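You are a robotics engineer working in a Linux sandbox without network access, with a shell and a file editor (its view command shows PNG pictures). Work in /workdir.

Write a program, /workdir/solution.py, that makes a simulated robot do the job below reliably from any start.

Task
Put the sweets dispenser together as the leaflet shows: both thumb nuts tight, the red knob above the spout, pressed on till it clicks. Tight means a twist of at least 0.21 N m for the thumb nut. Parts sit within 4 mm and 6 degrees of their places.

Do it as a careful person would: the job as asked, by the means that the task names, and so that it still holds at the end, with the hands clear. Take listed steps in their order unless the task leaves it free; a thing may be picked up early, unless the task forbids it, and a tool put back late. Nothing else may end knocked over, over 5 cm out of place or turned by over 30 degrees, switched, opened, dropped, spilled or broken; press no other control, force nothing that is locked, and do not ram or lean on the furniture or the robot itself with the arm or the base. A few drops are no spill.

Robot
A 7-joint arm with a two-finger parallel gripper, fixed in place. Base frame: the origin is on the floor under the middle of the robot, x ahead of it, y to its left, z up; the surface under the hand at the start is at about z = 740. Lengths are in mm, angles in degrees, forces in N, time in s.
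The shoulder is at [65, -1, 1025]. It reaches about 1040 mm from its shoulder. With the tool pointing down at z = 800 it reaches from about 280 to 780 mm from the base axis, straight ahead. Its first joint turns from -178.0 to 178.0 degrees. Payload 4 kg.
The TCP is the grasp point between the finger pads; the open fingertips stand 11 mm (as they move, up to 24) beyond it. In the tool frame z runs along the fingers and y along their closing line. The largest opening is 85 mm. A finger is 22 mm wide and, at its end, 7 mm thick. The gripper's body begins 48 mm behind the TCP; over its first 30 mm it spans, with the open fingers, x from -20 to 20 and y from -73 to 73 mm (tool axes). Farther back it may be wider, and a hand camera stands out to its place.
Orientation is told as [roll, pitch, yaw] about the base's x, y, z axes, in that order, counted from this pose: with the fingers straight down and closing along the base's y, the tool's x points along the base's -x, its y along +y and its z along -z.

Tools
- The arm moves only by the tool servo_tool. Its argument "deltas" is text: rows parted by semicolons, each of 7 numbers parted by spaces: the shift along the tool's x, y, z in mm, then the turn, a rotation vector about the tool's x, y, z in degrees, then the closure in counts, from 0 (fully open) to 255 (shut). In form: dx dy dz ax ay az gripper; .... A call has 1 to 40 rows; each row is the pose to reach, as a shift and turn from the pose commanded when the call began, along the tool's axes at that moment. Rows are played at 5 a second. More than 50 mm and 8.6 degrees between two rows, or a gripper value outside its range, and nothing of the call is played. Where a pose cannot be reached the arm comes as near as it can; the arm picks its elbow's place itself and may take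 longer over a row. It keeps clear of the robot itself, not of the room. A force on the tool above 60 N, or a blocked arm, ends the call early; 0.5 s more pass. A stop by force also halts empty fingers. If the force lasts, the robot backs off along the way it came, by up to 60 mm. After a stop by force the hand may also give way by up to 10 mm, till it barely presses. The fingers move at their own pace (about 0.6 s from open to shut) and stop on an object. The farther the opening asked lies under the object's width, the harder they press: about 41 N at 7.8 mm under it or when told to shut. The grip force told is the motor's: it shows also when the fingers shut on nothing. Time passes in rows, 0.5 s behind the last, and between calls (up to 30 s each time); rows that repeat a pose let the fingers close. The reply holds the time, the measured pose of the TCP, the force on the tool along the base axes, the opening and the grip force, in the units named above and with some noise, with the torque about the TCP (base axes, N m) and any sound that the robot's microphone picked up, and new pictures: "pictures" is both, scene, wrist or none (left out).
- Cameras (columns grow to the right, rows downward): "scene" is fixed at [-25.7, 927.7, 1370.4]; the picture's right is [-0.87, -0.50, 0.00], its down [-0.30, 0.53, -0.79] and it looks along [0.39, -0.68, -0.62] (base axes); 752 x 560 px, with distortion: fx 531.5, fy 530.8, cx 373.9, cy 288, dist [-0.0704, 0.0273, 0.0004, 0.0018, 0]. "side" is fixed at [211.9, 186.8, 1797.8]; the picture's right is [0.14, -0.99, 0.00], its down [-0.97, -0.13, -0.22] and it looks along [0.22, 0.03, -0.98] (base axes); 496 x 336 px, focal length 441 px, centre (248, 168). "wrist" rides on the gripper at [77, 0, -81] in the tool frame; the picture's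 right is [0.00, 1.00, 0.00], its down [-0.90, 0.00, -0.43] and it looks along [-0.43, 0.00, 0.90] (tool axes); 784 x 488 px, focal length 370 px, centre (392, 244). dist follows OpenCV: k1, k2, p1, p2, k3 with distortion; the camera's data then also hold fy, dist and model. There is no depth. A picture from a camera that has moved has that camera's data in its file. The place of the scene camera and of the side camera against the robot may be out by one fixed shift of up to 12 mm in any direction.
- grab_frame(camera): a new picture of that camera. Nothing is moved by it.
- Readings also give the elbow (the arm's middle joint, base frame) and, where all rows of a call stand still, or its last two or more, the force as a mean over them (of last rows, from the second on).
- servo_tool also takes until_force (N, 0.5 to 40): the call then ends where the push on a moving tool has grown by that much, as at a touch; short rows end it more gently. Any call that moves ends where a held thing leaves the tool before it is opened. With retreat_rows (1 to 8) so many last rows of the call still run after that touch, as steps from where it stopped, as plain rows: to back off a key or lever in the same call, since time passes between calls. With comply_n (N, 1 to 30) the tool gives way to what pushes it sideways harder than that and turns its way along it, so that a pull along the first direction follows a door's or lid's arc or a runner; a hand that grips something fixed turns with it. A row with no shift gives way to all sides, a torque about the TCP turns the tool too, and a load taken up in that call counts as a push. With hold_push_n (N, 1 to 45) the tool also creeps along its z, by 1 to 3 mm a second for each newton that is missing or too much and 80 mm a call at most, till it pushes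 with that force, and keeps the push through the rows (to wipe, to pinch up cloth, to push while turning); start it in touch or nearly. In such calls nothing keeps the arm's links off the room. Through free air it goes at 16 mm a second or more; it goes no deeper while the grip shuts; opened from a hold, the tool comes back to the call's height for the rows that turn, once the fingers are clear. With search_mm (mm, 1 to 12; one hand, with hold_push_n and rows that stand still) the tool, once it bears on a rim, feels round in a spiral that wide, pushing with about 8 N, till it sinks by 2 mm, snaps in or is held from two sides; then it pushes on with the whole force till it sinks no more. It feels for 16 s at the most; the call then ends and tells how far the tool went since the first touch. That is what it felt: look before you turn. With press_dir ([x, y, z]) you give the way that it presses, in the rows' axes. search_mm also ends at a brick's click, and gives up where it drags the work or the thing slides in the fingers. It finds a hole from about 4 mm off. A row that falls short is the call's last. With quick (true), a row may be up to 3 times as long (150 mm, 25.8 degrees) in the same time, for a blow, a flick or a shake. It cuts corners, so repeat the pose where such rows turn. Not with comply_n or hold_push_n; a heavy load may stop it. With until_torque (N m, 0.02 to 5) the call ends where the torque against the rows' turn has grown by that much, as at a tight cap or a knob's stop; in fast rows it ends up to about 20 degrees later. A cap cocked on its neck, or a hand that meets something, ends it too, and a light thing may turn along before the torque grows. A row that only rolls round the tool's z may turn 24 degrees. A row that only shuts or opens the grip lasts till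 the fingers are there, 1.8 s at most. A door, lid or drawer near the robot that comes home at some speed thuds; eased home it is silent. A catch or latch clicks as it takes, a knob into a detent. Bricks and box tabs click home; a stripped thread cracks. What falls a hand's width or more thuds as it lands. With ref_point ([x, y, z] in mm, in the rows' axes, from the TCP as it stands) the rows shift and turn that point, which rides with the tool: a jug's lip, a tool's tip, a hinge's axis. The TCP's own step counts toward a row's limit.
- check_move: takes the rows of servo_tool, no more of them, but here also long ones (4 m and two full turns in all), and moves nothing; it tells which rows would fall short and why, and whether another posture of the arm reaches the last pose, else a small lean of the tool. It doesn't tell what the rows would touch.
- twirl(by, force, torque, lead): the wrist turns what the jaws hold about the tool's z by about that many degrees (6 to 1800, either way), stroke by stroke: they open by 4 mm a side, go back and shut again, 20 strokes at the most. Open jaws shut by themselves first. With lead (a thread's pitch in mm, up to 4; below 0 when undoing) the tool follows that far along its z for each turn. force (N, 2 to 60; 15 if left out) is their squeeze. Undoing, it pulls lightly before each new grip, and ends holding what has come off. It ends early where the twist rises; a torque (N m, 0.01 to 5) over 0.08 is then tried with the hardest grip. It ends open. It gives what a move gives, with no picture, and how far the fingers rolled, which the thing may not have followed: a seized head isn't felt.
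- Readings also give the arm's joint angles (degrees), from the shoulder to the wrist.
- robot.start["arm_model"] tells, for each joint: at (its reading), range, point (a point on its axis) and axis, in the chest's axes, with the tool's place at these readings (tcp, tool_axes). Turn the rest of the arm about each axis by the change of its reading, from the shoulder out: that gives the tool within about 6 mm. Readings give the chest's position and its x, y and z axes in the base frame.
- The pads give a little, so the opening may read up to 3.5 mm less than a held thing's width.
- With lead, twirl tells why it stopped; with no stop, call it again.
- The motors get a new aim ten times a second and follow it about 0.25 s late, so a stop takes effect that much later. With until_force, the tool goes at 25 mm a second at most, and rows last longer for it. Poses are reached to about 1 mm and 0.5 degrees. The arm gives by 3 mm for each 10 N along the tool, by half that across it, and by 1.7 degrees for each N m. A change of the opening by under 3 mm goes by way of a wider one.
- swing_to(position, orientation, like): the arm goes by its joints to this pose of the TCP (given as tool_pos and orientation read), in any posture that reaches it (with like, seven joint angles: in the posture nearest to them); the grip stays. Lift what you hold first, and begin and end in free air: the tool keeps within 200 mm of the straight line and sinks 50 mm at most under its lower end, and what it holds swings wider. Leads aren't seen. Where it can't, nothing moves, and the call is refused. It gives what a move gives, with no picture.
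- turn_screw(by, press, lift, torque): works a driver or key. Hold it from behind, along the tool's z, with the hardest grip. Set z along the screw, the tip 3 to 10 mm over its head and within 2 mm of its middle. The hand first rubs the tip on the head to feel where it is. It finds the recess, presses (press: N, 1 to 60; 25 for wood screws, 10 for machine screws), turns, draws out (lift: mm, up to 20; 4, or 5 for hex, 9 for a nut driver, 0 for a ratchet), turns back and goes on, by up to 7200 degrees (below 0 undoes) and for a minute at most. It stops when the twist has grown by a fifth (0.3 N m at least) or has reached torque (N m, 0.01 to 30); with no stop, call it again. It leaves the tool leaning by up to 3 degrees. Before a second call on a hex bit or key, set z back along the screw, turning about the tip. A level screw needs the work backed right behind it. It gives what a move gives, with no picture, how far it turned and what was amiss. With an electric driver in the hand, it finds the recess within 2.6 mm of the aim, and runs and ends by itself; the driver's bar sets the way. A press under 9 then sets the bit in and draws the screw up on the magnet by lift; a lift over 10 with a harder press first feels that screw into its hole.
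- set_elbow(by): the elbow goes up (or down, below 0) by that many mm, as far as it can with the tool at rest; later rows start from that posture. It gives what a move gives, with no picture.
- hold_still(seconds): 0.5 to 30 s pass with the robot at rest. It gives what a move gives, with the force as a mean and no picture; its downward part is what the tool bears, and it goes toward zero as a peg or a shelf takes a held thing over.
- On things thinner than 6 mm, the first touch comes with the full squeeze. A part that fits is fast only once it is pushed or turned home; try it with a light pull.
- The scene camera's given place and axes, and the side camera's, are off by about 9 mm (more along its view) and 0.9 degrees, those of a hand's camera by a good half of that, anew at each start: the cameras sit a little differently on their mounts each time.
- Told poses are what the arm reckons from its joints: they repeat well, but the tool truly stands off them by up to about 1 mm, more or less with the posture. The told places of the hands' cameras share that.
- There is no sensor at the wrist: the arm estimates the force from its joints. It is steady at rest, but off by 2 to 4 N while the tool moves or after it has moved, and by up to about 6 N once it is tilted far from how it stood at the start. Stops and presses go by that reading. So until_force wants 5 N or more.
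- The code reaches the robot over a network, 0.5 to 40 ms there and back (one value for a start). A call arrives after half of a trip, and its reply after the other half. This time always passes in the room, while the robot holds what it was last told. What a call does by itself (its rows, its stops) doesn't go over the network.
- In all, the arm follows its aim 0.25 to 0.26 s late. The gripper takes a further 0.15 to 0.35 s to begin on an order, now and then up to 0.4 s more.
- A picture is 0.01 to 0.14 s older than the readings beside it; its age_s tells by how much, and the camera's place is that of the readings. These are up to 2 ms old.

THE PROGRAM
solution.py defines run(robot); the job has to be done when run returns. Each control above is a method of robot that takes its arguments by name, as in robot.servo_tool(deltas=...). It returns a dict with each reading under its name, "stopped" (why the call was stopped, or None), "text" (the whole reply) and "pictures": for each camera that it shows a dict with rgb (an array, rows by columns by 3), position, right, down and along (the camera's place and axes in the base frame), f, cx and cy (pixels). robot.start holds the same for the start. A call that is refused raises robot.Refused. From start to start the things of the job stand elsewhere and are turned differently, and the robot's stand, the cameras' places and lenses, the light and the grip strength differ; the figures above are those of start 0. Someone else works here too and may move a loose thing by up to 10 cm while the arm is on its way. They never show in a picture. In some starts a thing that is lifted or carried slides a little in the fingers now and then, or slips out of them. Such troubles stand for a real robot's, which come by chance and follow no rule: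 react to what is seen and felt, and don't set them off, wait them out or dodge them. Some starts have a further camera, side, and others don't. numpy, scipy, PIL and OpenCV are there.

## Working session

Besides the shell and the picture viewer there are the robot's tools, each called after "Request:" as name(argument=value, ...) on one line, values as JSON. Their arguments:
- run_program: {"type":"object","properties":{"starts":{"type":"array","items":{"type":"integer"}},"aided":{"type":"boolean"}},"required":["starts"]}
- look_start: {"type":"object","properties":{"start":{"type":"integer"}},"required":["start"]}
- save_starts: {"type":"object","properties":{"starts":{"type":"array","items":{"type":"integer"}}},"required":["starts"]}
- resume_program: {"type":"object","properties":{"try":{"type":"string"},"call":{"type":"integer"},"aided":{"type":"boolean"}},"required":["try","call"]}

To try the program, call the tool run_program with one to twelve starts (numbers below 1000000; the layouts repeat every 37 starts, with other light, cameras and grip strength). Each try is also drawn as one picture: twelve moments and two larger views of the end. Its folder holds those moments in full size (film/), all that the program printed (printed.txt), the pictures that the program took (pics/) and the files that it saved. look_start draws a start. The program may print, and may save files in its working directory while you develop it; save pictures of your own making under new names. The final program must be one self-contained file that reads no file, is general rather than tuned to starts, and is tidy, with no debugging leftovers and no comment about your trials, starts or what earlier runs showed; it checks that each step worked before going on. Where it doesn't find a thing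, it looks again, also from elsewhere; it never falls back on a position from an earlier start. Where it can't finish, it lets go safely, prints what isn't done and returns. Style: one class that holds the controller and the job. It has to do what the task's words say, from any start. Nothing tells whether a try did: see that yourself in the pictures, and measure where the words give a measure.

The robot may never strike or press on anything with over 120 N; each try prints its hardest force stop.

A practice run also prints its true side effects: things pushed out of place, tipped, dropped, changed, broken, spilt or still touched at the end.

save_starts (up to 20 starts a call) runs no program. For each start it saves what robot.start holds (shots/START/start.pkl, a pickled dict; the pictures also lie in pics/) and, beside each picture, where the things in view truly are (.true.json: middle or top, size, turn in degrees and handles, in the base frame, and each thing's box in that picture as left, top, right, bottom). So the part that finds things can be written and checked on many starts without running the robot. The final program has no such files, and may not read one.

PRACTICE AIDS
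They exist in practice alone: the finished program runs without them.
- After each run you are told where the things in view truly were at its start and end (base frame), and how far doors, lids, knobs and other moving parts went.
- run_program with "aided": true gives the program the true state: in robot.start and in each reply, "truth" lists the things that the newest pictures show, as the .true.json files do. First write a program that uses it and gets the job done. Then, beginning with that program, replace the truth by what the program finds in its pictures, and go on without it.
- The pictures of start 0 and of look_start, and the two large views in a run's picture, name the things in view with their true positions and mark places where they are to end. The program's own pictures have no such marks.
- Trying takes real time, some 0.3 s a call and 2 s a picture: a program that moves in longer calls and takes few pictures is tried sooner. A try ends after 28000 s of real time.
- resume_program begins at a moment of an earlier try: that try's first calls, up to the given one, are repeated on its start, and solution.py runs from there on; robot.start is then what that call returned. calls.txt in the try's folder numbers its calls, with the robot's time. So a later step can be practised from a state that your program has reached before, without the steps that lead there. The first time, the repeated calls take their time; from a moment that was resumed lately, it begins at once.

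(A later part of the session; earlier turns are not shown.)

```bash
cd /workdir; cat dev/src/p2.py dev/src/p3.py
```

```text
# ---------------------------------------------------------------- pictures

def project(view, points):
    seen = apply(inv(view.camera), points)
    return seen[..., :2] / np.maximum(seen[..., 2:], 1) * view.focal + view.centre


def sample(image, pixels):
    """The image's values at the pixels; zero outside the image."""
    grid = pixels.reshape(len(pixels), -1, 2).astype(np.float32)
    values = cv2.remap(image, grid, None, cv2.INTER_LINEAR)
    return values.reshape(pixels.shape[:-1] + image.shape[2:])


def visible(view, model, frame, screens=(), border=6):
    """The indices of the model's edge points that the view shows; screens are (shape, pose)."""
    eye = view.camera[:3, 3]
    own_eye, points = apply(inv(frame), eye), apply(frame, model.points)
    rays, pixels = unit(own_eye - model.points), project(view, points)
    shown = ((rays * model.left).sum(1) * (rays * model.right).sum(1) <= 0)
    shown &= np.abs((rays * model.along).sum(1)) < 0.95
    shown &= (points - eye) @ view.camera[:3, 2] > 20
    shown &= ((pixels > border) & (pixels < np.array(view.image.shape[1::-1]) - border)).all(1)
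    index = np.flatnonzero(shown)
    for other, place in [(model, frame), *screens]:
        points = apply(inv(place) @ frame, model.points[index] + 0.4 * model.out[index])
        index = index[~hidden(other.opaque, points, apply(inv(place), eye))]
    return index


def match(view, points, along, reach):
    """Look for an edge within reach pixels across each edge point.

    Gives the offsets in pixels, their weights, and how each offset changes as its point moves.
    """
    pixels = project(view, points)
    tangent = unit(project(view, points + 0.1 * along) - pixels)
    normal = tangent[:, ::-1] * [1, -1]
    steps = np.arange(-reach - 1.5, reach + 1.6, 0.5)
    track = pixels[:, None] + steps[:, None] * normal[:, None]
    profile = sum(sample(view.image, track + k * tangent[:, None]) for k in (-1.5, 0, 1.5)) / 3
    slope, steps = norm(profile[:, 2:] - profile[:, :-2], axis=2), steps[2:-2]
    before, here, after = slope[:, :-2], slope[:, 1:-1], slope[:, 2:]
    merit = ((here >= before) & (here > after)) * np.minimum(here, 30)
    merit *= np.exp(-0.5 * (steps / (0.6 * reach)) ** 2)
    best = np.arange(len(points)), merit.argmax(1)
    a, b, c = before[best], here[best], after[best]
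    weight = np.clip((b - 3) / 12, 0, 1) * (merit[best] > 0)
    offset = np.where(weight > 0, steps[best[1]] + (a - c) / np.minimum(a - 2 * b + c, -1e-6) / 4, 0)
    seen, normal = apply(inv(view.camera), points), normal * view.focal
    change = np.c_[normal, -(normal * seen[:, :2]).sum(1) / seen[:, 2]] / seen[:, 2:]
    return offset, weight, change @ view.camera[:3, :3].T


def robust_step(rows, offsets, weights, scale, spread, done):
    """The least-squares step that outliers do not sway; spread and done describe the prior."""
    step = np.zeros(len(spread))
    for _ in range(5):
        weighted = rows.T * weights / (1 + ((offsets - rows @ step) / scale) ** 2) / (2 * scale) ** 2
        step = np.linalg.solve(weighted @ rows + np.diag(spread ** -2.0),
                               weighted @ offsets - done / spread ** 2)
    return step



def silhouette(view, model, frame, grow=4):
    """Where the model covers the picture, grown by some pixels."""
    mask = np.zeros(view.image.shape[:2], np.uint8)
    for solid in model.solids:
        pixels = project(view, apply(frame, solid)).clip(-9000, 9000).round().astype(np.int32)
        cv2.fillConvexPoly(mask, cv2.convexHull(pixels), 1)
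    return cv2.dilate(mask, np.ones((2 * grow + 1, 2 * grow + 1), np.uint8)) > 0


def colours(image):
    """How much each pixel is red, yellow, blue, the table top's green, or any other thing."""
    logs = np.log(cv2.GaussianBlur(image, (0, 0), 0.8) + 25)
    tint = logs[..., ::2] - logs[..., 1:2]      # red and blue against green
    bright = logs[..., 1] > math.log(95)
    greenest = bright & (tint[..., 0] < np.percentile(tint[bright][:, 0], 10))
    tint -= np.median(tint[greenest], axis=0)
    grey = np.float32([0.16, 0.08])             # as seen from the table's tint
    pale, off = [tint @ axis / (grey @ grey) for axis in (grey, grey[::-1] * [1, -1])]
    slope = np.hypot(*[cv2.Sobel(logs.mean(2), cv2.CV_32F, *axis) for axis in ((1, 0), (0, 1))]) / 8
    count, patches = cv2.connectedComponents(np.uint8((pale < 0.75) & (np.abs(off) < 0.45)
                                                      & (slope < 0.025)), connectivity=4)
    sure = np.bincount(patches[bright & (pale < 0.25)], minlength=count)
    top = np.uint8((sure > np.maximum(150, 0.15 * np.bincount(patches.ravel())))[patches] & (patches > 0))
    green = np.exp(logs[..., 1] - np.median(logs[greenest][:, 1])) * (1 - pale)     # less the sheen
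    doubt = (pale > 0.3) & (green < 0.62)       # a shadow, or a white wall that the table tints
    maps = {'any': np.maximum(1 - cv2.dilate(top, np.ones((3, 3), np.uint8)), 0.6 * doubt),
            'green': top * (pale < 0.35)}
    hue = np.degrees(np.arctan2(tint[..., 1] - grey[1], tint[..., 0] - grey[0]))
    for name, middle, width in (('red', -26, 36), ('yellow', -84, 22), ('blue', 135, 30)):
        maps[name] = (norm(tint - grey, axis=2) - 0.12) * 8 * (np.abs(hue - middle) < width)
    return {name: np.float32(values.clip(0, 1)) for name, values in maps.items()}


def from_above(view, image, height, cell):
    """The image laid out on a level plane; rows go along x, columns along y, from -REACH on."""
    grid = np.array([[0, cell, -REACH], [cell, 0, -REACH], [0, 0, height], [0, 0, 1]])
    lens = np.vstack([np.c_[np.diag(view.focal), view.centre], Z])
    return cv2.warpPerspective(image, lens @ inv(view.camera)[:3] @ grid, (int(2 * REACH / cell),) * 2,
                               flags=cv2.INTER_NEAREST | cv2.WARP_INVERSE_MAP)


def footprint(model, axes, cell):
    """A pattern that counts the cells under the model for it, and those round them against it."""
    margin, half = max(2, round(model.radius / 8 / cell)), math.ceil(model.radius / cell)
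    mask = np.zeros((2 * (half + margin) + 1,) * 2, np.uint8)
    for solid in model.solids:
        corners = (solid - model.middle) @ axes[1::-1].T / cell + half + margin
        cv2.fillConvexPoly(mask, cv2.convexHull(np.int32(corners * 16)), 1, shift=4)
    whole = cv2.morphologyEx(mask, cv2.MORPH_CLOSE, np.ones((3, 3), np.uint8))
    cv2.fillPoly(whole, cv2.findContours(whole, cv2.RETR_EXTERNAL, cv2.CHAIN_APPROX_SIMPLE)[0], 1)
    ring = cv2.dilate(whole, np.ones((2 * margin + 1,) * 2, np.uint8)) - whole
    return np.float32(mask / mask.sum() - ring / ring.sum())


def outline_height(model, frame):
    """The height at which the posed model's outline, seen from above, is widest."""
    rim = apply(frame, model.rim)
    spans = norm(rim[:, :2] - rim[:, :2].mean(0), axis=1)
    return rim[spans > spans.max() - 1.5, 2].max()


def footprint_matches(chart, cell, model, rest):
    """Scores and poses at which the footprint of a model that rests so suits the chart."""
    margin = np.ones((int(model.radius / cell),) * 2, np.uint8)
    left, top, width, height = cv2.boundingRect(cv2.dilate(np.uint8(chart > 0.25), margin))
    for yaw in range(0, 360, 10 if model.radius < 100 else 3) if width else []:
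        frame = turn(yaw * Z) @ rest
        scores = cv2.filter2D(chart[top:top + height, left:left + width], -1,
                              footprint(model, frame[:3, :3], cell), borderType=cv2.BORDER_CONSTANT)
        for _ in range(3):
            _, score, _, spot = cv2.minMaxLoc(scores)
            cv2.circle(scores, spot, int(model.radius / cell), -1, -1)
            place = np.array([spot[1] + top, spot[0] + left]) * cell - REACH
            yield score, shifted(frame, np.r_[place - apply(frame, model.middle)[:2], 0])


def head_up(frame, views):
    """A fallen ticket's pose, turned if need be so that the red band of its print is at its top."""
    redness = [sum((sample(view.image, project(view, apply(frame, band))) @ [1, -1, 0]).sum()
                   for view in views)
               for band in (np.linspace([-28, 0, z], [28, 0, z], 15) for z in (45, 5))]
    return frame if redness[0] > redness[1] else frame @ pose(50 * Z, rot(180 * Y))


def distinct(thing, matches, count):
    """The best of the scored poses that are not nearly the same as a better one."""
    kept = []
    for score, frame in sorted(matches, key=lambda entry: -entry[0]):
        if score < 0.2 or len(kept) == count:
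            break
        if not any(shift < thing.shape.radius / 2 and angle < 35
                   for shift, angle in (mismatch(thing, frame, other) for _, other in kept)):
            kept.append((score, frame))
    return kept

class Assembler:
    """The controller of the arm and the job that it does."""

    def __init__(self, robot):
        self.robot = robot
        self.chance = np.random.default_rng(0)
        self.closure = 0
        self.clicked = False        # whether the knob was last heard to snap on, not to pop off
        self.bias = np.zeros(3)     # what the camera's told place adds to the tool's told place
        self.note(robot.start)
        model, chest = robot.start['arm_model'], np.array(robot.start['chest axes']).T
        self.limits = np.array(model['range'])
        self.home = Record(joints=np.array(model['at']), tool=self.tool,
                           axes=unit(np.array(model['axis']) @ chest.T),
                           points=np.array(model['point']) @ chest.T + robot.start['chest position'])
        points = self.home.points
        self.shoulder = np.r_[points[0, :2], points[1, 2]]
        self.upper_arm, self.forearm = norm(points[3] - points[1]), norm(points[5] - points[3])
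        self.hand_length = norm(self.tool[:3, 3] - points[5])
        self.mount = np.eye(4)      # the wrist camera's true pose in its told frame
        self.things = catalogue()
        self.table = np.zeros((260, 260), np.uint8)     # the cells of 10 mm seen to be table top
        self.edges = np.zeros((0, 3))                   # the lines round these cells
        self.walls = np.zeros((0, 3))                   # those that the arm must stay within
        self.stand_lost = False
        self.held = None            # the thing in the fingers
        self.hold = None            # its pose in the tool frame
        self.grip = Record(width=OPEN)
        self.least = 0.0            # the opening under which the fingers are empty
        self.strength = 0.0         # the force of their hardest grip

    # ------------------------------------------------------------ kinematics

    def forward(self, joints):
        """For rows of joint angles: the tool's places and axes, the joints' axes and places."""
        count = len(joints)
        axes, shift = np.tile(np.eye(3), (count, 1, 1)), np.zeros((count, 3))
        hinges, places = np.zeros((2, count, 7, 3))
        for i, (axis, point) in enumerate(zip(self.home.axes, self.home.points)):
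            hinges[:, i], places[:, i] = axes @ axis, axes @ point + shift
            axes = axes @ rot((joints[:, i, None] - self.home.joints[i]) * axis)
            shift = places[:, i] - axes @ point
        return axes @ self.home.tool[:3, 3] + shift, axes @ self.home.tool[:3, :3], hinges, places

    def stretch(self, tool):
        """The vector from the shoulder to the wrist."""
        return tool[:3, 3] - self.hand_length * tool[:3, 2] - self.shoulder

    def posture(self, tool):
        """The cost and the joint angles of the best posture for a tool pose; inf if it has none."""
        a, b, stretch = self.upper_arm, self.forearm, self.stretch(tool)
        length = norm(stretch)
        if not 245 < length < a + b - 4:
            return math.inf, None
        swivels = np.array([0, -20, 20, -40, 40, -60, 60])
        ahead, swivel = stretch / length, np.radians(swivels)[:, None]
        up, rise = unit(Z - ahead * ahead[2]), math.acos((a * a + length ** 2 - b * b) / (2 * a * length))
        upper = math.cos(rise) * ahead + math.sin(rise) * (np.cos(swivel) * up
                                                           + np.sin(swivel) * np.cross(ahead, up))
        fore = (stretch - a * upper) / b
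        hinge = unit(np.cross(upper, fore))

        def euler(m):
            angles = np.degrees(np.c_[np.arctan2(m[:, 1, 2], m[:, 0, 2]),
                                      np.arccos(np.clip(m[:, 2, 2], -1, 1)),
                                      np.arctan2(m[:, 2, 1], -m[:, 2, 0])])
            return angles, angles * [1, -1, 1] + [180, 0, 180]

        shoulder = euler(np.stack([np.cross(hinge, upper), hinge, upper], 2))
        wrist = euler(np.stack([np.cross(hinge, fore), hinge, fore], 1) @ tool[:3, :3] @ rot(180 * Z))
        elbow = np.degrees(np.arccos((upper * fore).sum(1)))
        joints = wrap(np.vstack([np.c_[s * [1, 1, -1], elbow, w * [-1, 1, -1]]
                                 for s in shoulder for w in wrist]))
        for _ in range(5):
            place, axes, hinges, places = self.forward(joints)
            error = np.c_[(tool[:3, 3] - place) / 300,
                          np.radians(rotvec(tool[:3, :3] @ axes.transpose(0, 2, 1)))]
            rates = np.concatenate([np.cross(hinges, place[:, None] - places) / 300, hinges], 2)
            damped = rates.transpose(0, 2, 1) @ rates + 1e-4 * np.eye(6)
            joints = wrap(joints + np.degrees(rates @ np.linalg.solve(damped, error[..., None]))[..., 0])
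        play = np.minimum(joints - self.limits[:, 0], self.limits[:, 1] - joints)
        cost = (np.tile(np.abs(swivels), 4) + (np.maximum(0, 25 - play) ** 2).sum(1) / 10
                + 0.3 * np.abs(joints[:, 4]) + 0.2 * np.abs(joints[:, 2]) + 0.05 * np.abs(joints[:, 6]))
        gap = self.arm_room(places)
        cost += 0.6 * np.maximum(0, 70 - gap)
        cost[(play.min(1) < 4) | (norm(error, axis=1) > 0.01) | (gap < 5)] = math.inf
        return cost.min(), joints[cost.argmin()]

    def within_reach(self, tool, longest):
        """The pose, moved level towards or away from the shoulder as far as the arm needs."""
        stretch = self.stretch(tool)
        span = [math.sqrt(max(length ** 2 - stretch[2] ** 2, 200 ** 2)) for length in (260, longest)]
        flat = stretch * [1, 1, 0]
        return shifted(tool, unit(flat) * np.clip(norm(flat), *span) - flat)

    # ------------------------------------------------------------ plain moves

    def note(self, reply):
        self.reply = reply
        sounds = str(reply.pop('heard', ''))
        self.clicked = 'pop' not in sounds and (self.clicked or 'snap' in sounds)
        axes = Rotation.from_euler('xyz', reply['orientation'], degrees=True).as_matrix()
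        self.tool = pose(reply['tool_pos'] + self.bias, axes @ DOWN)
        self.joints = np.array(reply['joint angles'], float)
        self.opening = float(np.clip(reply['gripper_width'], 0, OPEN))
        return reply

    def rows(self, poses, closures=None):
        """The text of the rows that go through the poses; their turn may run on past 180."""
        lines, turned = [], np.zeros(3)
        for tool, closure in zip(poses, closures or [self.closure] * len(poses)):
            step = inv(self.tool) @ tool
            vector = rotvec(step[:3, :3])
            turned = min(vector, vector - 360 * unit(vector), key=lambda v: norm(v - turned))
            lines.append('%.2f %.2f %.2f %.3f %.3f %.3f %d' % (*step[:3, 3], *turned, closure))
        return '; '.join(lines)

    def check(self, reply):
        """Note a move's reply, and see that what was held is still there; True if it ran to its end."""
        self.note(reply)
        if self.held and ('left the tool' in reply['text'] or self.opening < self.least):
            thing, self.held = self.held, None
            thing.pose, thing.fell = self.tool @ self.hold, True
            raise RuntimeError('the %s slipped out of the fingers' % thing.name)
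        return not reply['stopped'] and 'out of reach' not in reply['text']

    def play(self, poses, closures=None, **options):
        return self.check(self.robot.servo_tool(deltas=self.rows(poses, closures), **options))

    def follow(self, path):
        """Go through the poses in free air; True if the last one was reached."""
        poses = [p for a, b in zip([self.tool, *path], path) for p in between(a, b)]
        for done in range(0, len(poses), 18):
            part = poses[done:done + 18]
            if not self.play(between(self.tool, part[0]) + part[1:] + part[-1:]):
                return False
        return True

    def move(self, tool, exact=False):
        """Go straight to the pose; with exact, take out what error is left."""
        done = self.follow([tool])
        for _ in range(3 * (done and exact)):
            shift, angle = apart(self.tool, tool)
            if shift < 0.2 and angle < 0.12:
                break
            self.play([tool] * 2)
        return done

    def feel(self, tool, force=7, step=2.0):
        """Go slowly towards the pose till something is touched; True if nothing was."""
        while True:
            poses = between(self.tool, tool, step, 2)
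            if not self.play(poses[:40], until_force=force):
                return False
            if len(poses) <= 40:
                return True

    def fingers(self, opening):
        self.closure = round(255 * (1 - min(opening, OPEN) / OPEN))
        self.play([self.tool] * 3)

    # ------------------------------------------------------------ moves that keep clear

    def hand(self, opening=None):
        return hand_shape(round(self.opening if opening is None else opening))

    def placed(self, *but):
        """The things whose poses are known, without the held one and those named."""
        names = [thing.name for thing in (self.held, *but) if thing]
        return [t for t in self.things.values() if t.pose is not None and t.name not in names]

    def wall_room(self, points):
        return -(points[:, :2] @ self.walls[:, :2].T + self.walls[:, 2]).max(1, initial=-math.inf)

    def off_table(self, spot):
        return (self.edges @ [*spot[:2], 1]).max()

    def arm_room(self, places):
        """For rows of the joints' places: the room that the upper arm and the forearm have."""
        points = np.vstack([np.linspace(places[:, i], places[:, i + 2], 7) for i in (1, 3)])
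        points = points.reshape(-1, 3)
        gaps = [norm(points[:, :2] - MAST, axis=1) - 30, self.wall_room(points) - 35,
                points[:, 2] - TABLE - 40]
        gaps += [outside(t.shape.whole, apply(inv(t.pose), points)) for t in self.placed()
                 if t.name in ('leaflet', 'stand', 'hopper')]
        return np.min(gaps, 0).reshape(-1, len(places)).min(0) - 50

    def room_for(self, model, frame, things):
        """The room between a posed model and the table, what lies round it, and the things."""
        rim = apply(frame, model.rim)
        poles = [norm(rim[:, :2] - pole, axis=1).min() - 50 for pole in (MAST, self.shoulder[:2])]
        return min(rim[:, 2].min() - TABLE, self.wall_room(rim).min(), *poles,
                   *(room(model, frame, t.shape, t.pose) for t in things))

    def room_at(self, tool):
        """The room that the hand and what it holds have at a tool pose."""
        movers = [(self.hand(), tool)]
        if self.held:
            movers.append((self.held.shape, tool @ self.hold))
        return min(self.room_for(model, frame, self.placed()) for model, frame in movers)

    def attainable(self, tool):
        """Whether the arm can hold a pose at ease, with plenty of room round the hand."""
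        return self.posture(tool)[0] < 90 and self.room_at(tool) > 35

    def route(self, goal, joints, height):
        """A way up to the height, round the base, and down to the goal."""
        ends = []
        for tool, wrist in ((self.tool, self.joints[6]), (goal, joints[6])):
            (lean, yaw), side = lean_and_yaw(tool), bearing(tool[:3, 3] - self.shoulder)
            ends.append(np.r_[side, norm((tool[:3, 3] - self.shoulder)[:2]), max(height, tool[2, 3]),
                              wrist + wrap(yaw - side - 180 - wrist), rot(-side * Z) @ lean])
        a, b = ends
        span = np.abs(b - a) * [max(a[1], b[1]) / 57, 1, 1, 5, 5, 5, 5]
        level_way = np.linspace(a, b, 2 + int(norm(span) / 35))
        rise, fall = [np.linspace(end, np.r_[end[:2], tool[2, 3], end[3:]],
                                  1 + math.ceil((end[2] - tool[2, 3]) / 35))[1:]
                      for end, tool in ((a, self.tool), (b, goal))]
        longest = max(715, norm(self.stretch(self.tool)), norm(self.stretch(goal)))
        path = []
        for side, radius, z, spin, *lean in [*rise[::-1], *level_way, *fall][1:-1]:
            axes = rot(side * Z) @ rot(lean) @ rot((spin + 180) * Z) @ DOWN
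            place = self.shoulder * [1, 1, 0] + rot(side * Z) @ [radius, 0, z]
            path.append(self.within_reach(pose(place, axes), longest))
        return path + [goal]

    def clear(self, path, ends, margin=30):
        """Whether the poses keep the margin; less will do near ends, (pose, room), that have less."""
        return all(self.room_at(tool) >= min(margin, *(gap - 3 + 0.15 * apart(tool, end)[0]
                                                       for end, gap in ends)) for tool in path)

    def cruising_height(self, goal):
        """A height that clears the loose things, wherever someone may have put them."""
        if norm((goal - self.tool)[:2, 3]) < 50:
            return TABLE
        tops = [apply(t.pose, t.shape.rim)[:, 2].max() for t in self.placed() if t.grips and not t.done]
        hang = apply(self.hold, self.held.shape.rim)[:, 2].max() if self.held else 0
        return max(tops, default=TABLE) + 15 + max(hang, 25)

    def playable(self, path):
        """Whether the arm, choosing its elbow's place itself, gets along the path."""
        thinned = path[::-math.ceil(len(path) / 40)][::-1]
        return 'would fall short' not in self.robot.check_move(deltas=self.rows(thinned))

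    def travel(self, goal, onward=()):
        """Go to the goal without touching anything, in a posture that also reaches onward.

        Rows, in which the arm picks its posture, serve as long as that need not change much.
        """
        cost, joints = self.posture(goal)
        if cost == math.inf:
            raise RuntimeError('a pose is out of reach')
        alike = norm((joints - self.joints)[[2, 4, 5]]) < 90
        for by_rows in (alike, not alike) * 2:
            height, earlier = self.cruising_height(goal), self.reply
            if by_rows:
                ends = [(tool, self.room_at(tool)) for tool in (self.tool, goal)]
                routes = (self.route(goal, joints, z) for z in np.arange(height, 1300, 25))
                path = next((path for path in routes if self.clear(path, ends)), None)
                arrived = path and self.playable(path + list(onward)) and self.follow(path)
            else:
                way = self.joint_route(joints, height)
                arrived = way and all(self.swing(step) for step in way) and self.move(goal)
            if arrived:
                return
            if self.reply is not earlier and self.reply['stopped']:
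                raise RuntimeError('the move was stopped: %s' % self.reply['stopped'])
        raise RuntimeError('there is no free way for the arm')

    def rise(self, height):
        self.move(self.within_reach(shifted(self.tool, max(0, height - self.tool[2, 3]) * Z), 720))

    def postures(self, joints):
        """For rows of joint angles: the tool's poses, and the room that the arm has."""
        places, axes, _, points = self.forward(np.array(joints))
        return [pose(*frame) for frame in zip(places, axes)], self.arm_room(points)

    def joint_route(self, last, height):
        """Joint angles along a free way to the last ones, clear of things under the height."""
        tools, gaps = self.postures([self.joints, last])
        ends, least = [(tool, self.room_at(tool)) for tool in tools], min(10, gaps.min() - 3)

        def advance(a, b):
            """The farthest angles on the straight line from a to b that can be reached freely."""
            line = np.linspace(a, b, 2 + int(norm(b - a) / 3))[1:]
            for joints, tool, gap in zip(line, *self.postures(line)):
                low = tool[2, 3] < height and all(norm((tool - end)[:2, 3]) > 80 for end in tools)
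                if low or gap < least or not self.clear([tool], ends, 25):
                    break
                a = joints
            return a

        way = connect(self.joints, last, self.limits + [8, -8], advance, self.chance)
        for pull, i in product((1, 0.5, 0.25) * 2, range(1, len(way) - 1)):     # pull it taut
            corner = way[i] + pull * ((way[i - 1] + way[i + 1]) / 2 - way[i])
            if all(np.allclose(advance(corner, other), other) for other in way[i - 1:i + 2:2]):
                way[i] = corner
        return [joints for a, b in zip(way, way[1:])
                for joints in np.linspace(a, b, 2 + int(norm(b - a) / 50))[1:]]

    def swing(self, joints):
        tool = self.postures([joints])[0][0]
        angles = Rotation.from_matrix(tool[:3, :3] @ DOWN).as_euler('xyz', degrees=True)
        try:
            reply = self.robot.swing_to(position=tool[:3, 3].tolist(), orientation=angles.tolist(),
                                        like=joints.tolist())
        except self.robot.Refused:
            return False
        return self.check(reply)
```

```bash
cd /workdir; cat dev/src/p4.py dev/src/p4b.py
```

```text
    # ------------------------------------------------------------ seeing

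    def look(self):
        """A new picture of the wrist camera."""
        picture = self.robot.grab_frame(camera='wrist')['pictures']['wrist']
        axes = Rotation.from_matrix(np.c_[picture['right'], picture['down'], picture['along']])
        told = pose(picture['position'], axes.as_matrix())
        self.bias += (told @ inv(CAMERA) - self.tool)[:3, 3]
        self.note(self.reply)
        image = picture['rgb'].astype(np.float32)
        image = cv2.GaussianBlur(image * (130 / np.median(image.mean(2))), (0, 0), 0.7)
        return Record(told=told, camera=told @ self.mount, image=image, tool=self.tool, hand=self.hand(),
                      focal=np.array([picture['f'], picture.get('fy', picture['f'])]),
                      centre=np.array([picture['cx'], picture['cy']]) - 0.5)

    def screens(self, view, thing):
        """What may hide a thing in a view."""
        near = [(t.shape, t.pose) for t in self.placed(thing) if t.name != 'leaflet']
        if self.held and self.held is not thing:
            near.append((self.held.shape, view.tool @ self.hold))
        return [(view.hand, view.tool)] + near

    def fit(self, thing, frame, views, spread, reaches=(6, 4, 3, 2, 2), pivot=None, axes=np.eye(3)):
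        """Fit the thing's edges to the views, from a pose that is off by about spread.

        spread holds shifts and turns about the pivot, along the axes; six more values let the
        camera's mount be fitted too.  Gives the pose and the share of edges found.
        """
        model, spread = thing.shape, np.maximum(spread, 1e-3)
        done, pivot = np.zeros(len(spread)), frame[:3, 3] if pivot is None else pivot
        for reach in reaches:
            rows, offsets, weights, trust = [], [], [], []
            for view in views:
                view.camera = view.told @ self.mount
                index = visible(view, model, frame, self.screens(view, thing))
                if len(index) < 8:
                    continue
                points = apply(frame, model.points[index])
                offset, weight, change = match(view, points, model.along[index] @ frame[:3, :3].T, reach)
                rows.append(np.hstack([np.c_[change @ a, np.radians(np.cross(points - p, change)) @ a]
                                       for p, a in ((pivot, axes),
                                                    (view.camera[:3, 3], -view.told[:3, :3]))]))
                offsets.append(offset)
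                weights.append(weight)
                trust += [min(1, 40 / len(index))] * len(index)     # a view's errors go together
            if not rows:
                return frame, 0.0
            rows, offsets, weights = np.vstack(rows), np.hstack(offsets), np.hstack(weights)
            step = robust_step(rows[:, :len(spread)], offsets, weights * trust, reach / 4, spread, done)
            done += step
            frame = pose(pivot + axes @ step[:3], rot(axes @ step[3:6])) @ pose(-pivot) @ frame
            pivot = pivot + axes @ step[:3]
            if len(step) > 6:
                self.mount = shifted(self.mount, step[6:9], step[9:])
        close = np.abs(offsets) < np.maximum(1.2, 0.5 * norm(rows[:, :3], axis=1))
        return frame, np.sum(close & (weights > 0.2)) / (len(offsets) + 6)

    def viewpoint(self, target, distance, yaw, tilt):
        """The tool pose from which the camera sees the target; it looks straight down at tilt 25."""
        axes = rot(yaw * Z) @ rot(tilt * Y) @ DOWN
        return pose(target - axes @ apply(CAMERA, distance * Z), axes)

    def look_at(self, target, distance, spin, tilt):
        """A view of the target from about there, the camera spun so far from the far side."""
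        for spun, more, farther in product((0, -20, 20), (0, 10, -10, 20, -20), (0, 50, 120)):
            tool = self.viewpoint(target, distance + farther, bearing(target) + 180 + spin + spun,
                                  tilt + more)
            if self.attainable(tool):
                self.travel(tool)
                return [self.overview()]
        return []

    def calibrate(self):
        """Fit the stand and the camera's mount together, from views all round the stand."""
        stand, views, share = self.things['stand'], [], 0
        for spin, tilt in ((-130, 0), (-90, 20), (-45, -5), (0, 10), (45, 25), (90, -10), (130, 10)):
            views += self.look_at(apply(stand.pose, [0, -35, 50]), 290, spin, tilt)
        views.sort(key=lambda view: abs(wrap(lean_and_yaw(view.tool)[1] - 180
                                             - bearing(stand.pose[:3, 3]))))
        spread = [8, 8, 1.5, 0.1, 0.1, 3, 6, 6, 10, 0.7, 0.7, 0.7]
        for count in range(1, len(views) + 1):
            stand.pose, share = self.fit(stand, stand.pose, views[:count], spread[:6 * min(count, 2)],
                                         (16, 12, 8, 6, 4, 3, 2, 2))
        if share < 0.65 or len(views) < 4:
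            raise RuntimeError('the stand is not where it was')
        return views

    # ------------------------------------------------------------ finding

    def overview(self):
        """Look, sort the picture's colours, and add the table top in it to the known one."""
        view = self.look()
        view.colours = colours(view.image)
        seen = np.uint8(from_above(view, view.colours['green'], TABLE, 10))
        self.table |= cv2.morphologyEx(seen, cv2.MORPH_OPEN, np.ones((3, 3), np.uint8))
        if np.count_nonzero(self.table) < 100:
            raise RuntimeError('the table is not in view')
        outline = cv2.approxPolyDP(cv2.convexHull(cv2.findNonZero(self.table)), 2, True)
        hull = ConvexHull(outline[:, 0, ::-1] * 10.0 - REACH)
        lengths = norm(np.diff(hull.points[hull.simplices], axis=1)[:, 0], axis=1)
        self.edges = hull.equations
        self.walls = self.edges[(self.edges[:, 2] < -180) & (lengths > 70)]
        return view

    def survey(self, radius=600, tilt=25, spacing=28):
        """Pictures from high above, all along the table, without leaving it."""
        self.rise(1120)
        views, spots = [], {side: rot(side * Z) @ [radius, 0, TABLE] for side in range(-120, 125, 4)}
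        while True:
            tools = {side: self.viewpoint(spot, 540, side + 180, tilt) for side, spot in spots.items()
                     if self.wall_room(spot[None])[0] > 170 and self.off_table(spot) < 30}
            sides = sorted(tools, key=lambda side: abs(side - bearing(self.tool[:3, 3])))
            side = next((s for s in sides if self.attainable(tools[s])), None)
            if side is None:
                return views
            self.travel(tools[side])
            views.append(self.overview())
            spots = {s: spot for s, spot in spots.items() if abs(s - side) >= spacing}

    def chart(self, thing, views, height, cell):
        """A map of the places that the views show as covered, some in the thing's colour."""
        alike = [t for t in self.placed(thing)
                 if thing.colour in ('any', t.colour) or t.name in ('leaflet', 'ticket')]
        corners, sums = cv2.convexHull(cv2.findNonZero(self.table))[:, 0, ::-1] * 10.0 - REACH, 0
        for view in views:
            view.camera = view.told @ self.mount
            shown = ~np.any([silhouette(view, view.hand, view.tool, 10)]
                            + [silhouette(view, t.shape, t.pose, 2) for t in alike], 0)
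            layers = np.dstack([view.colours['any'], view.colours[thing.colour], shown])
            layers = from_above(view, layers * shown[..., None], height, cell)
            eye = view.camera[:3, 3]            # only what is seen against the table counts
            table = eye[:2] + (corners - eye[:2]) * (eye[2] - height) / (eye[2] - TABLE)
            sums = sums + layers * cv2.fillConvexPoly(np.zeros(layers.shape, np.uint8),
                                                      np.int32((table[:, ::-1] + REACH) / cell), (1, 1, 1))
        covered, coloured = np.moveaxis(sums[..., :2] / np.maximum(sums[..., 2:], 1), 2, 0)
        return np.float32(covered ** 2 * np.minimum(1, 2 * coloured) + 0.2 * (sums[..., 2] == 0))

    def best_views(self, thing, frame, views):
        """The four views that show most of the posed thing."""
        return sorted(views, key=lambda view: -len(visible(view, thing.shape, frame,
                                                           self.screens(view, thing)))
                      / apart(view.camera, frame)[0])[:4]

    def gap(self, thing, frame):
        """The room between the posed thing and the others."""
        return min(room(thing.shape, frame, t.shape, t.pose) for t in self.placed(thing))

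    def fit_fallen(self, thing, frame, views, spread, reaches):
        """Fit a thing that may lie at any slant; it counts less if it floats or is sunk in."""
        frame, share = self.fit(thing, frame, views, spread, reaches, apply(frame, thing.shape.middle))
        gap = min(apply(frame, thing.shape.rim)[:, 2].min() - TABLE, self.gap(thing, frame))
        return frame, share - 0.3 * (abs(gap) > 3.5)

    def match_askew(self, thing, frame, views):
        """The best match about the pose for a thing that leans on another: its merit and its pose."""
        best, middle = (0, frame), pose(thing.shape.middle)
        views, cube = self.best_views(thing, frame, views), Rotation.create_group('O').as_matrix()
        for spins in (Rotation.random(100, self.chance).as_matrix(), cube,
                      rot(self.chance.normal(0, 15, (24, 3))), cube):
            for start in [best[1] @ middle @ pose(axes=spin) @ inv(middle) for spin in spins]:
                frame, share = self.fit_fallen(thing, start, views, [8, 8, 8, 15, 15, 15],
                                               (20, 14, 10, 6, 4, 2, 2))
                best = max(best, (share + 0.2, frame), key=first)
        return best

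    def match_on_table(self, thing, views, rests):
        """The best match for a thing that lies in one of the ways: its merit and its pose."""
        model, best = thing.shape, (0, None)
        cell = max(2.5, model.radius / 25)
        for rest in rests:
            chart = self.chart(thing, views, outline_height(model, rest), cell)
            for score, frame in distinct(thing, footprint_matches(chart, cell, model, rest), 8):
                if thing.name == 'leaflet' and frame[:2, 1] @ frame[:2, 3] < 0:
                    continue                    # it faces the robot
                near = self.best_views(thing, frame, views)
                frame, share = self.fit(thing, frame, near, [10, 10, 0, 0, 0, 8], WIDE)
                if thing.fell:
                    frame, share = self.fit_fallen(thing, frame, near, [3, 3, 4, 5, 5, 5], WIDE[1:])
                best = max(best, (share + score / 2, frame), key=first)
        return best

    def find(self, thing, views):
        """Search the views for a thing; gives the merit of the match, or 0 if there is none."""
        if thing.name == 'ticket' and self.find_in_rest(thing, self.things['rest'], views):
            return 1
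        if thing.fell:                          # it may lie any way up, also on the stand's plate
            rests = [shifted(rest, lift * Z) for rest in thing.rests for lift in (0, 11)]
        else:
            rests = [] if thing.name == 'ticket' else [thing.usual]
        merit, frame = self.match_on_table(thing, views, rests)
        if thing.fell and 0 < merit < 1.05 and self.gap(thing, frame) < 15:
            merit, frame = max((merit, frame), self.match_askew(thing, frame, views), key=first)
        if merit < (0.6 if thing.name == 'stand' else 0.75):
            return 0
        thing.pose = head_up(frame, views) if thing.name == 'ticket' else frame
        return merit

    def find_in_rest(self, ticket, rest, views):
        """The ticket leans in the slot of its rest; the two are looked for as one."""
        known, ticket.pose, rest.pose = (ticket.pose, rest.pose), None, None
        merit, rest.pose = self.match_on_table(self.things['rest with ticket'], views, [rest.usual])
        if merit > 0.75:
            frames = [rest.pose @ turn(yaw * Z) @ LEANING for yaw in (0, 180)]
            near = self.best_views(ticket, frames[0], views)
            spread = np.multiply([2, 0.7, 0.3, 2, 0, 1], 1 + 2 * ticket.fell)
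            ticket.pose, share = max((self.fit(ticket, f, near, spread, WIDE, axes=rest.pose[:3, :3])
                                      for f in frames), key=lambda result: result[1])
            if share > 0.4 + 0.15 * ticket.fell:
                return True
        ticket.pose, rest.pose = known
        return False

    def search(self, things, views):
        """Find the things in the views or, failing that, in new ones from other places."""
        for count, (radius, tilt) in enumerate(SURVEYS):
            if count:
                views = views[-8:] + self.survey(radius, tilt)
            things = [thing for thing in things if not self.find(thing, views)]
            if not things:
                return
        raise LookupError('the %s is nowhere to be seen' % things[0].name)

    def take_stock(self):
        """Find the leaflet and the stand, calibrate the camera, and find the loose things."""
        views = [self.overview(), *self.survey()]
        self.search([self.things['leaflet'], self.things['stand']], views)
        views += self.calibrate()
        self.find(self.things['leaflet'], views)
        self.search(self.loose(), views)
        left, right = self.things['left nut'], self.things['right nut']
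        if (left.pose - right.pose)[:3, 3] @ self.things['stand'].pose[:3, 0] > 0:
            left.pose, right.pose = right.pose, left.pose       # each stud gets the nearer nut

    def loose(self):
        """The parts that are not yet in place, those first that are easiest to tell."""
        return sorted((t for t in self.things.values() if t.grips and not t.done),
                      key=lambda t: (t.colour == 'any', t.name == 'housing', -t.shape.radius))

    def close_views(self, target, count):
        places = ((320, 0, 25), (260, 45, 0), (260, -60, 0))
        return [view for place in places[:count] for view in self.look_at(target, *place)]

    def views_round(self, target):
        """Slanting views from close by, which show what way round a fallen part lies."""
        return [view for spin in (-135, -45, 45, 135) for view in self.look_at(target, 190, spin, -15)]

    def find_at_seat(self, thing):
        """Look whether a part is at or near its seat, straight or askew."""
        seat = self.seat(thing)
        views = self.close_views(apply(seat, thing.shape.middle), 3)
        if views:
            self.follow_stand(views, thing)
        starts = [thing.pose, seat, shifted(seat, 5 * seat[:3, 2]), seat @ thing.turns[1]]
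        frame, share = max((self.fit(thing, f, views, [4, 4, 4, 6, 6, 6], WIDE) for f in starts),
                           key=lambda result: result[1])
        if share > 0.55:
            thing.pose = frame
        return share > 0.55

    def examine(self, thing):
        """Look from close by where a part should be; gives the merit of the match and the pose."""
        target = np.r_[apply(thing.pose, thing.shape.middle)[:2], TABLE + 15]
        views = self.close_views(target, 2 + thing.fell)
        merit = self.find(thing, views)
        if merit and thing.fell:
            views += self.views_round(apply(thing.pose, thing.shape.middle))
            merit = max(merit, self.find(thing, views))
        return merit, thing.pose

    def locate(self, thing):
        """Find a part afresh; if it has gone or is in doubt, search the whole table for it."""
        if thing.fell and norm((thing.pose - self.seat(thing))[:2, 3]) < 50 and self.find_at_seat(thing):
            return
        best = self.examine(thing)
        for radius, tilt in SURVEYS if best[0] < 0.75 + 0.2 * thing.fell else ():
            views = self.survey(radius, tilt)
            if thing.name in [other.name for other in self.loose() if self.find(other, views)]:
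                best = max(best, self.examine(thing), key=first)
            if best[0]:
                break
        if not best[0]:
            raise LookupError('the %s is nowhere to be seen' % thing.name)
        thing.pose = best[1]
```

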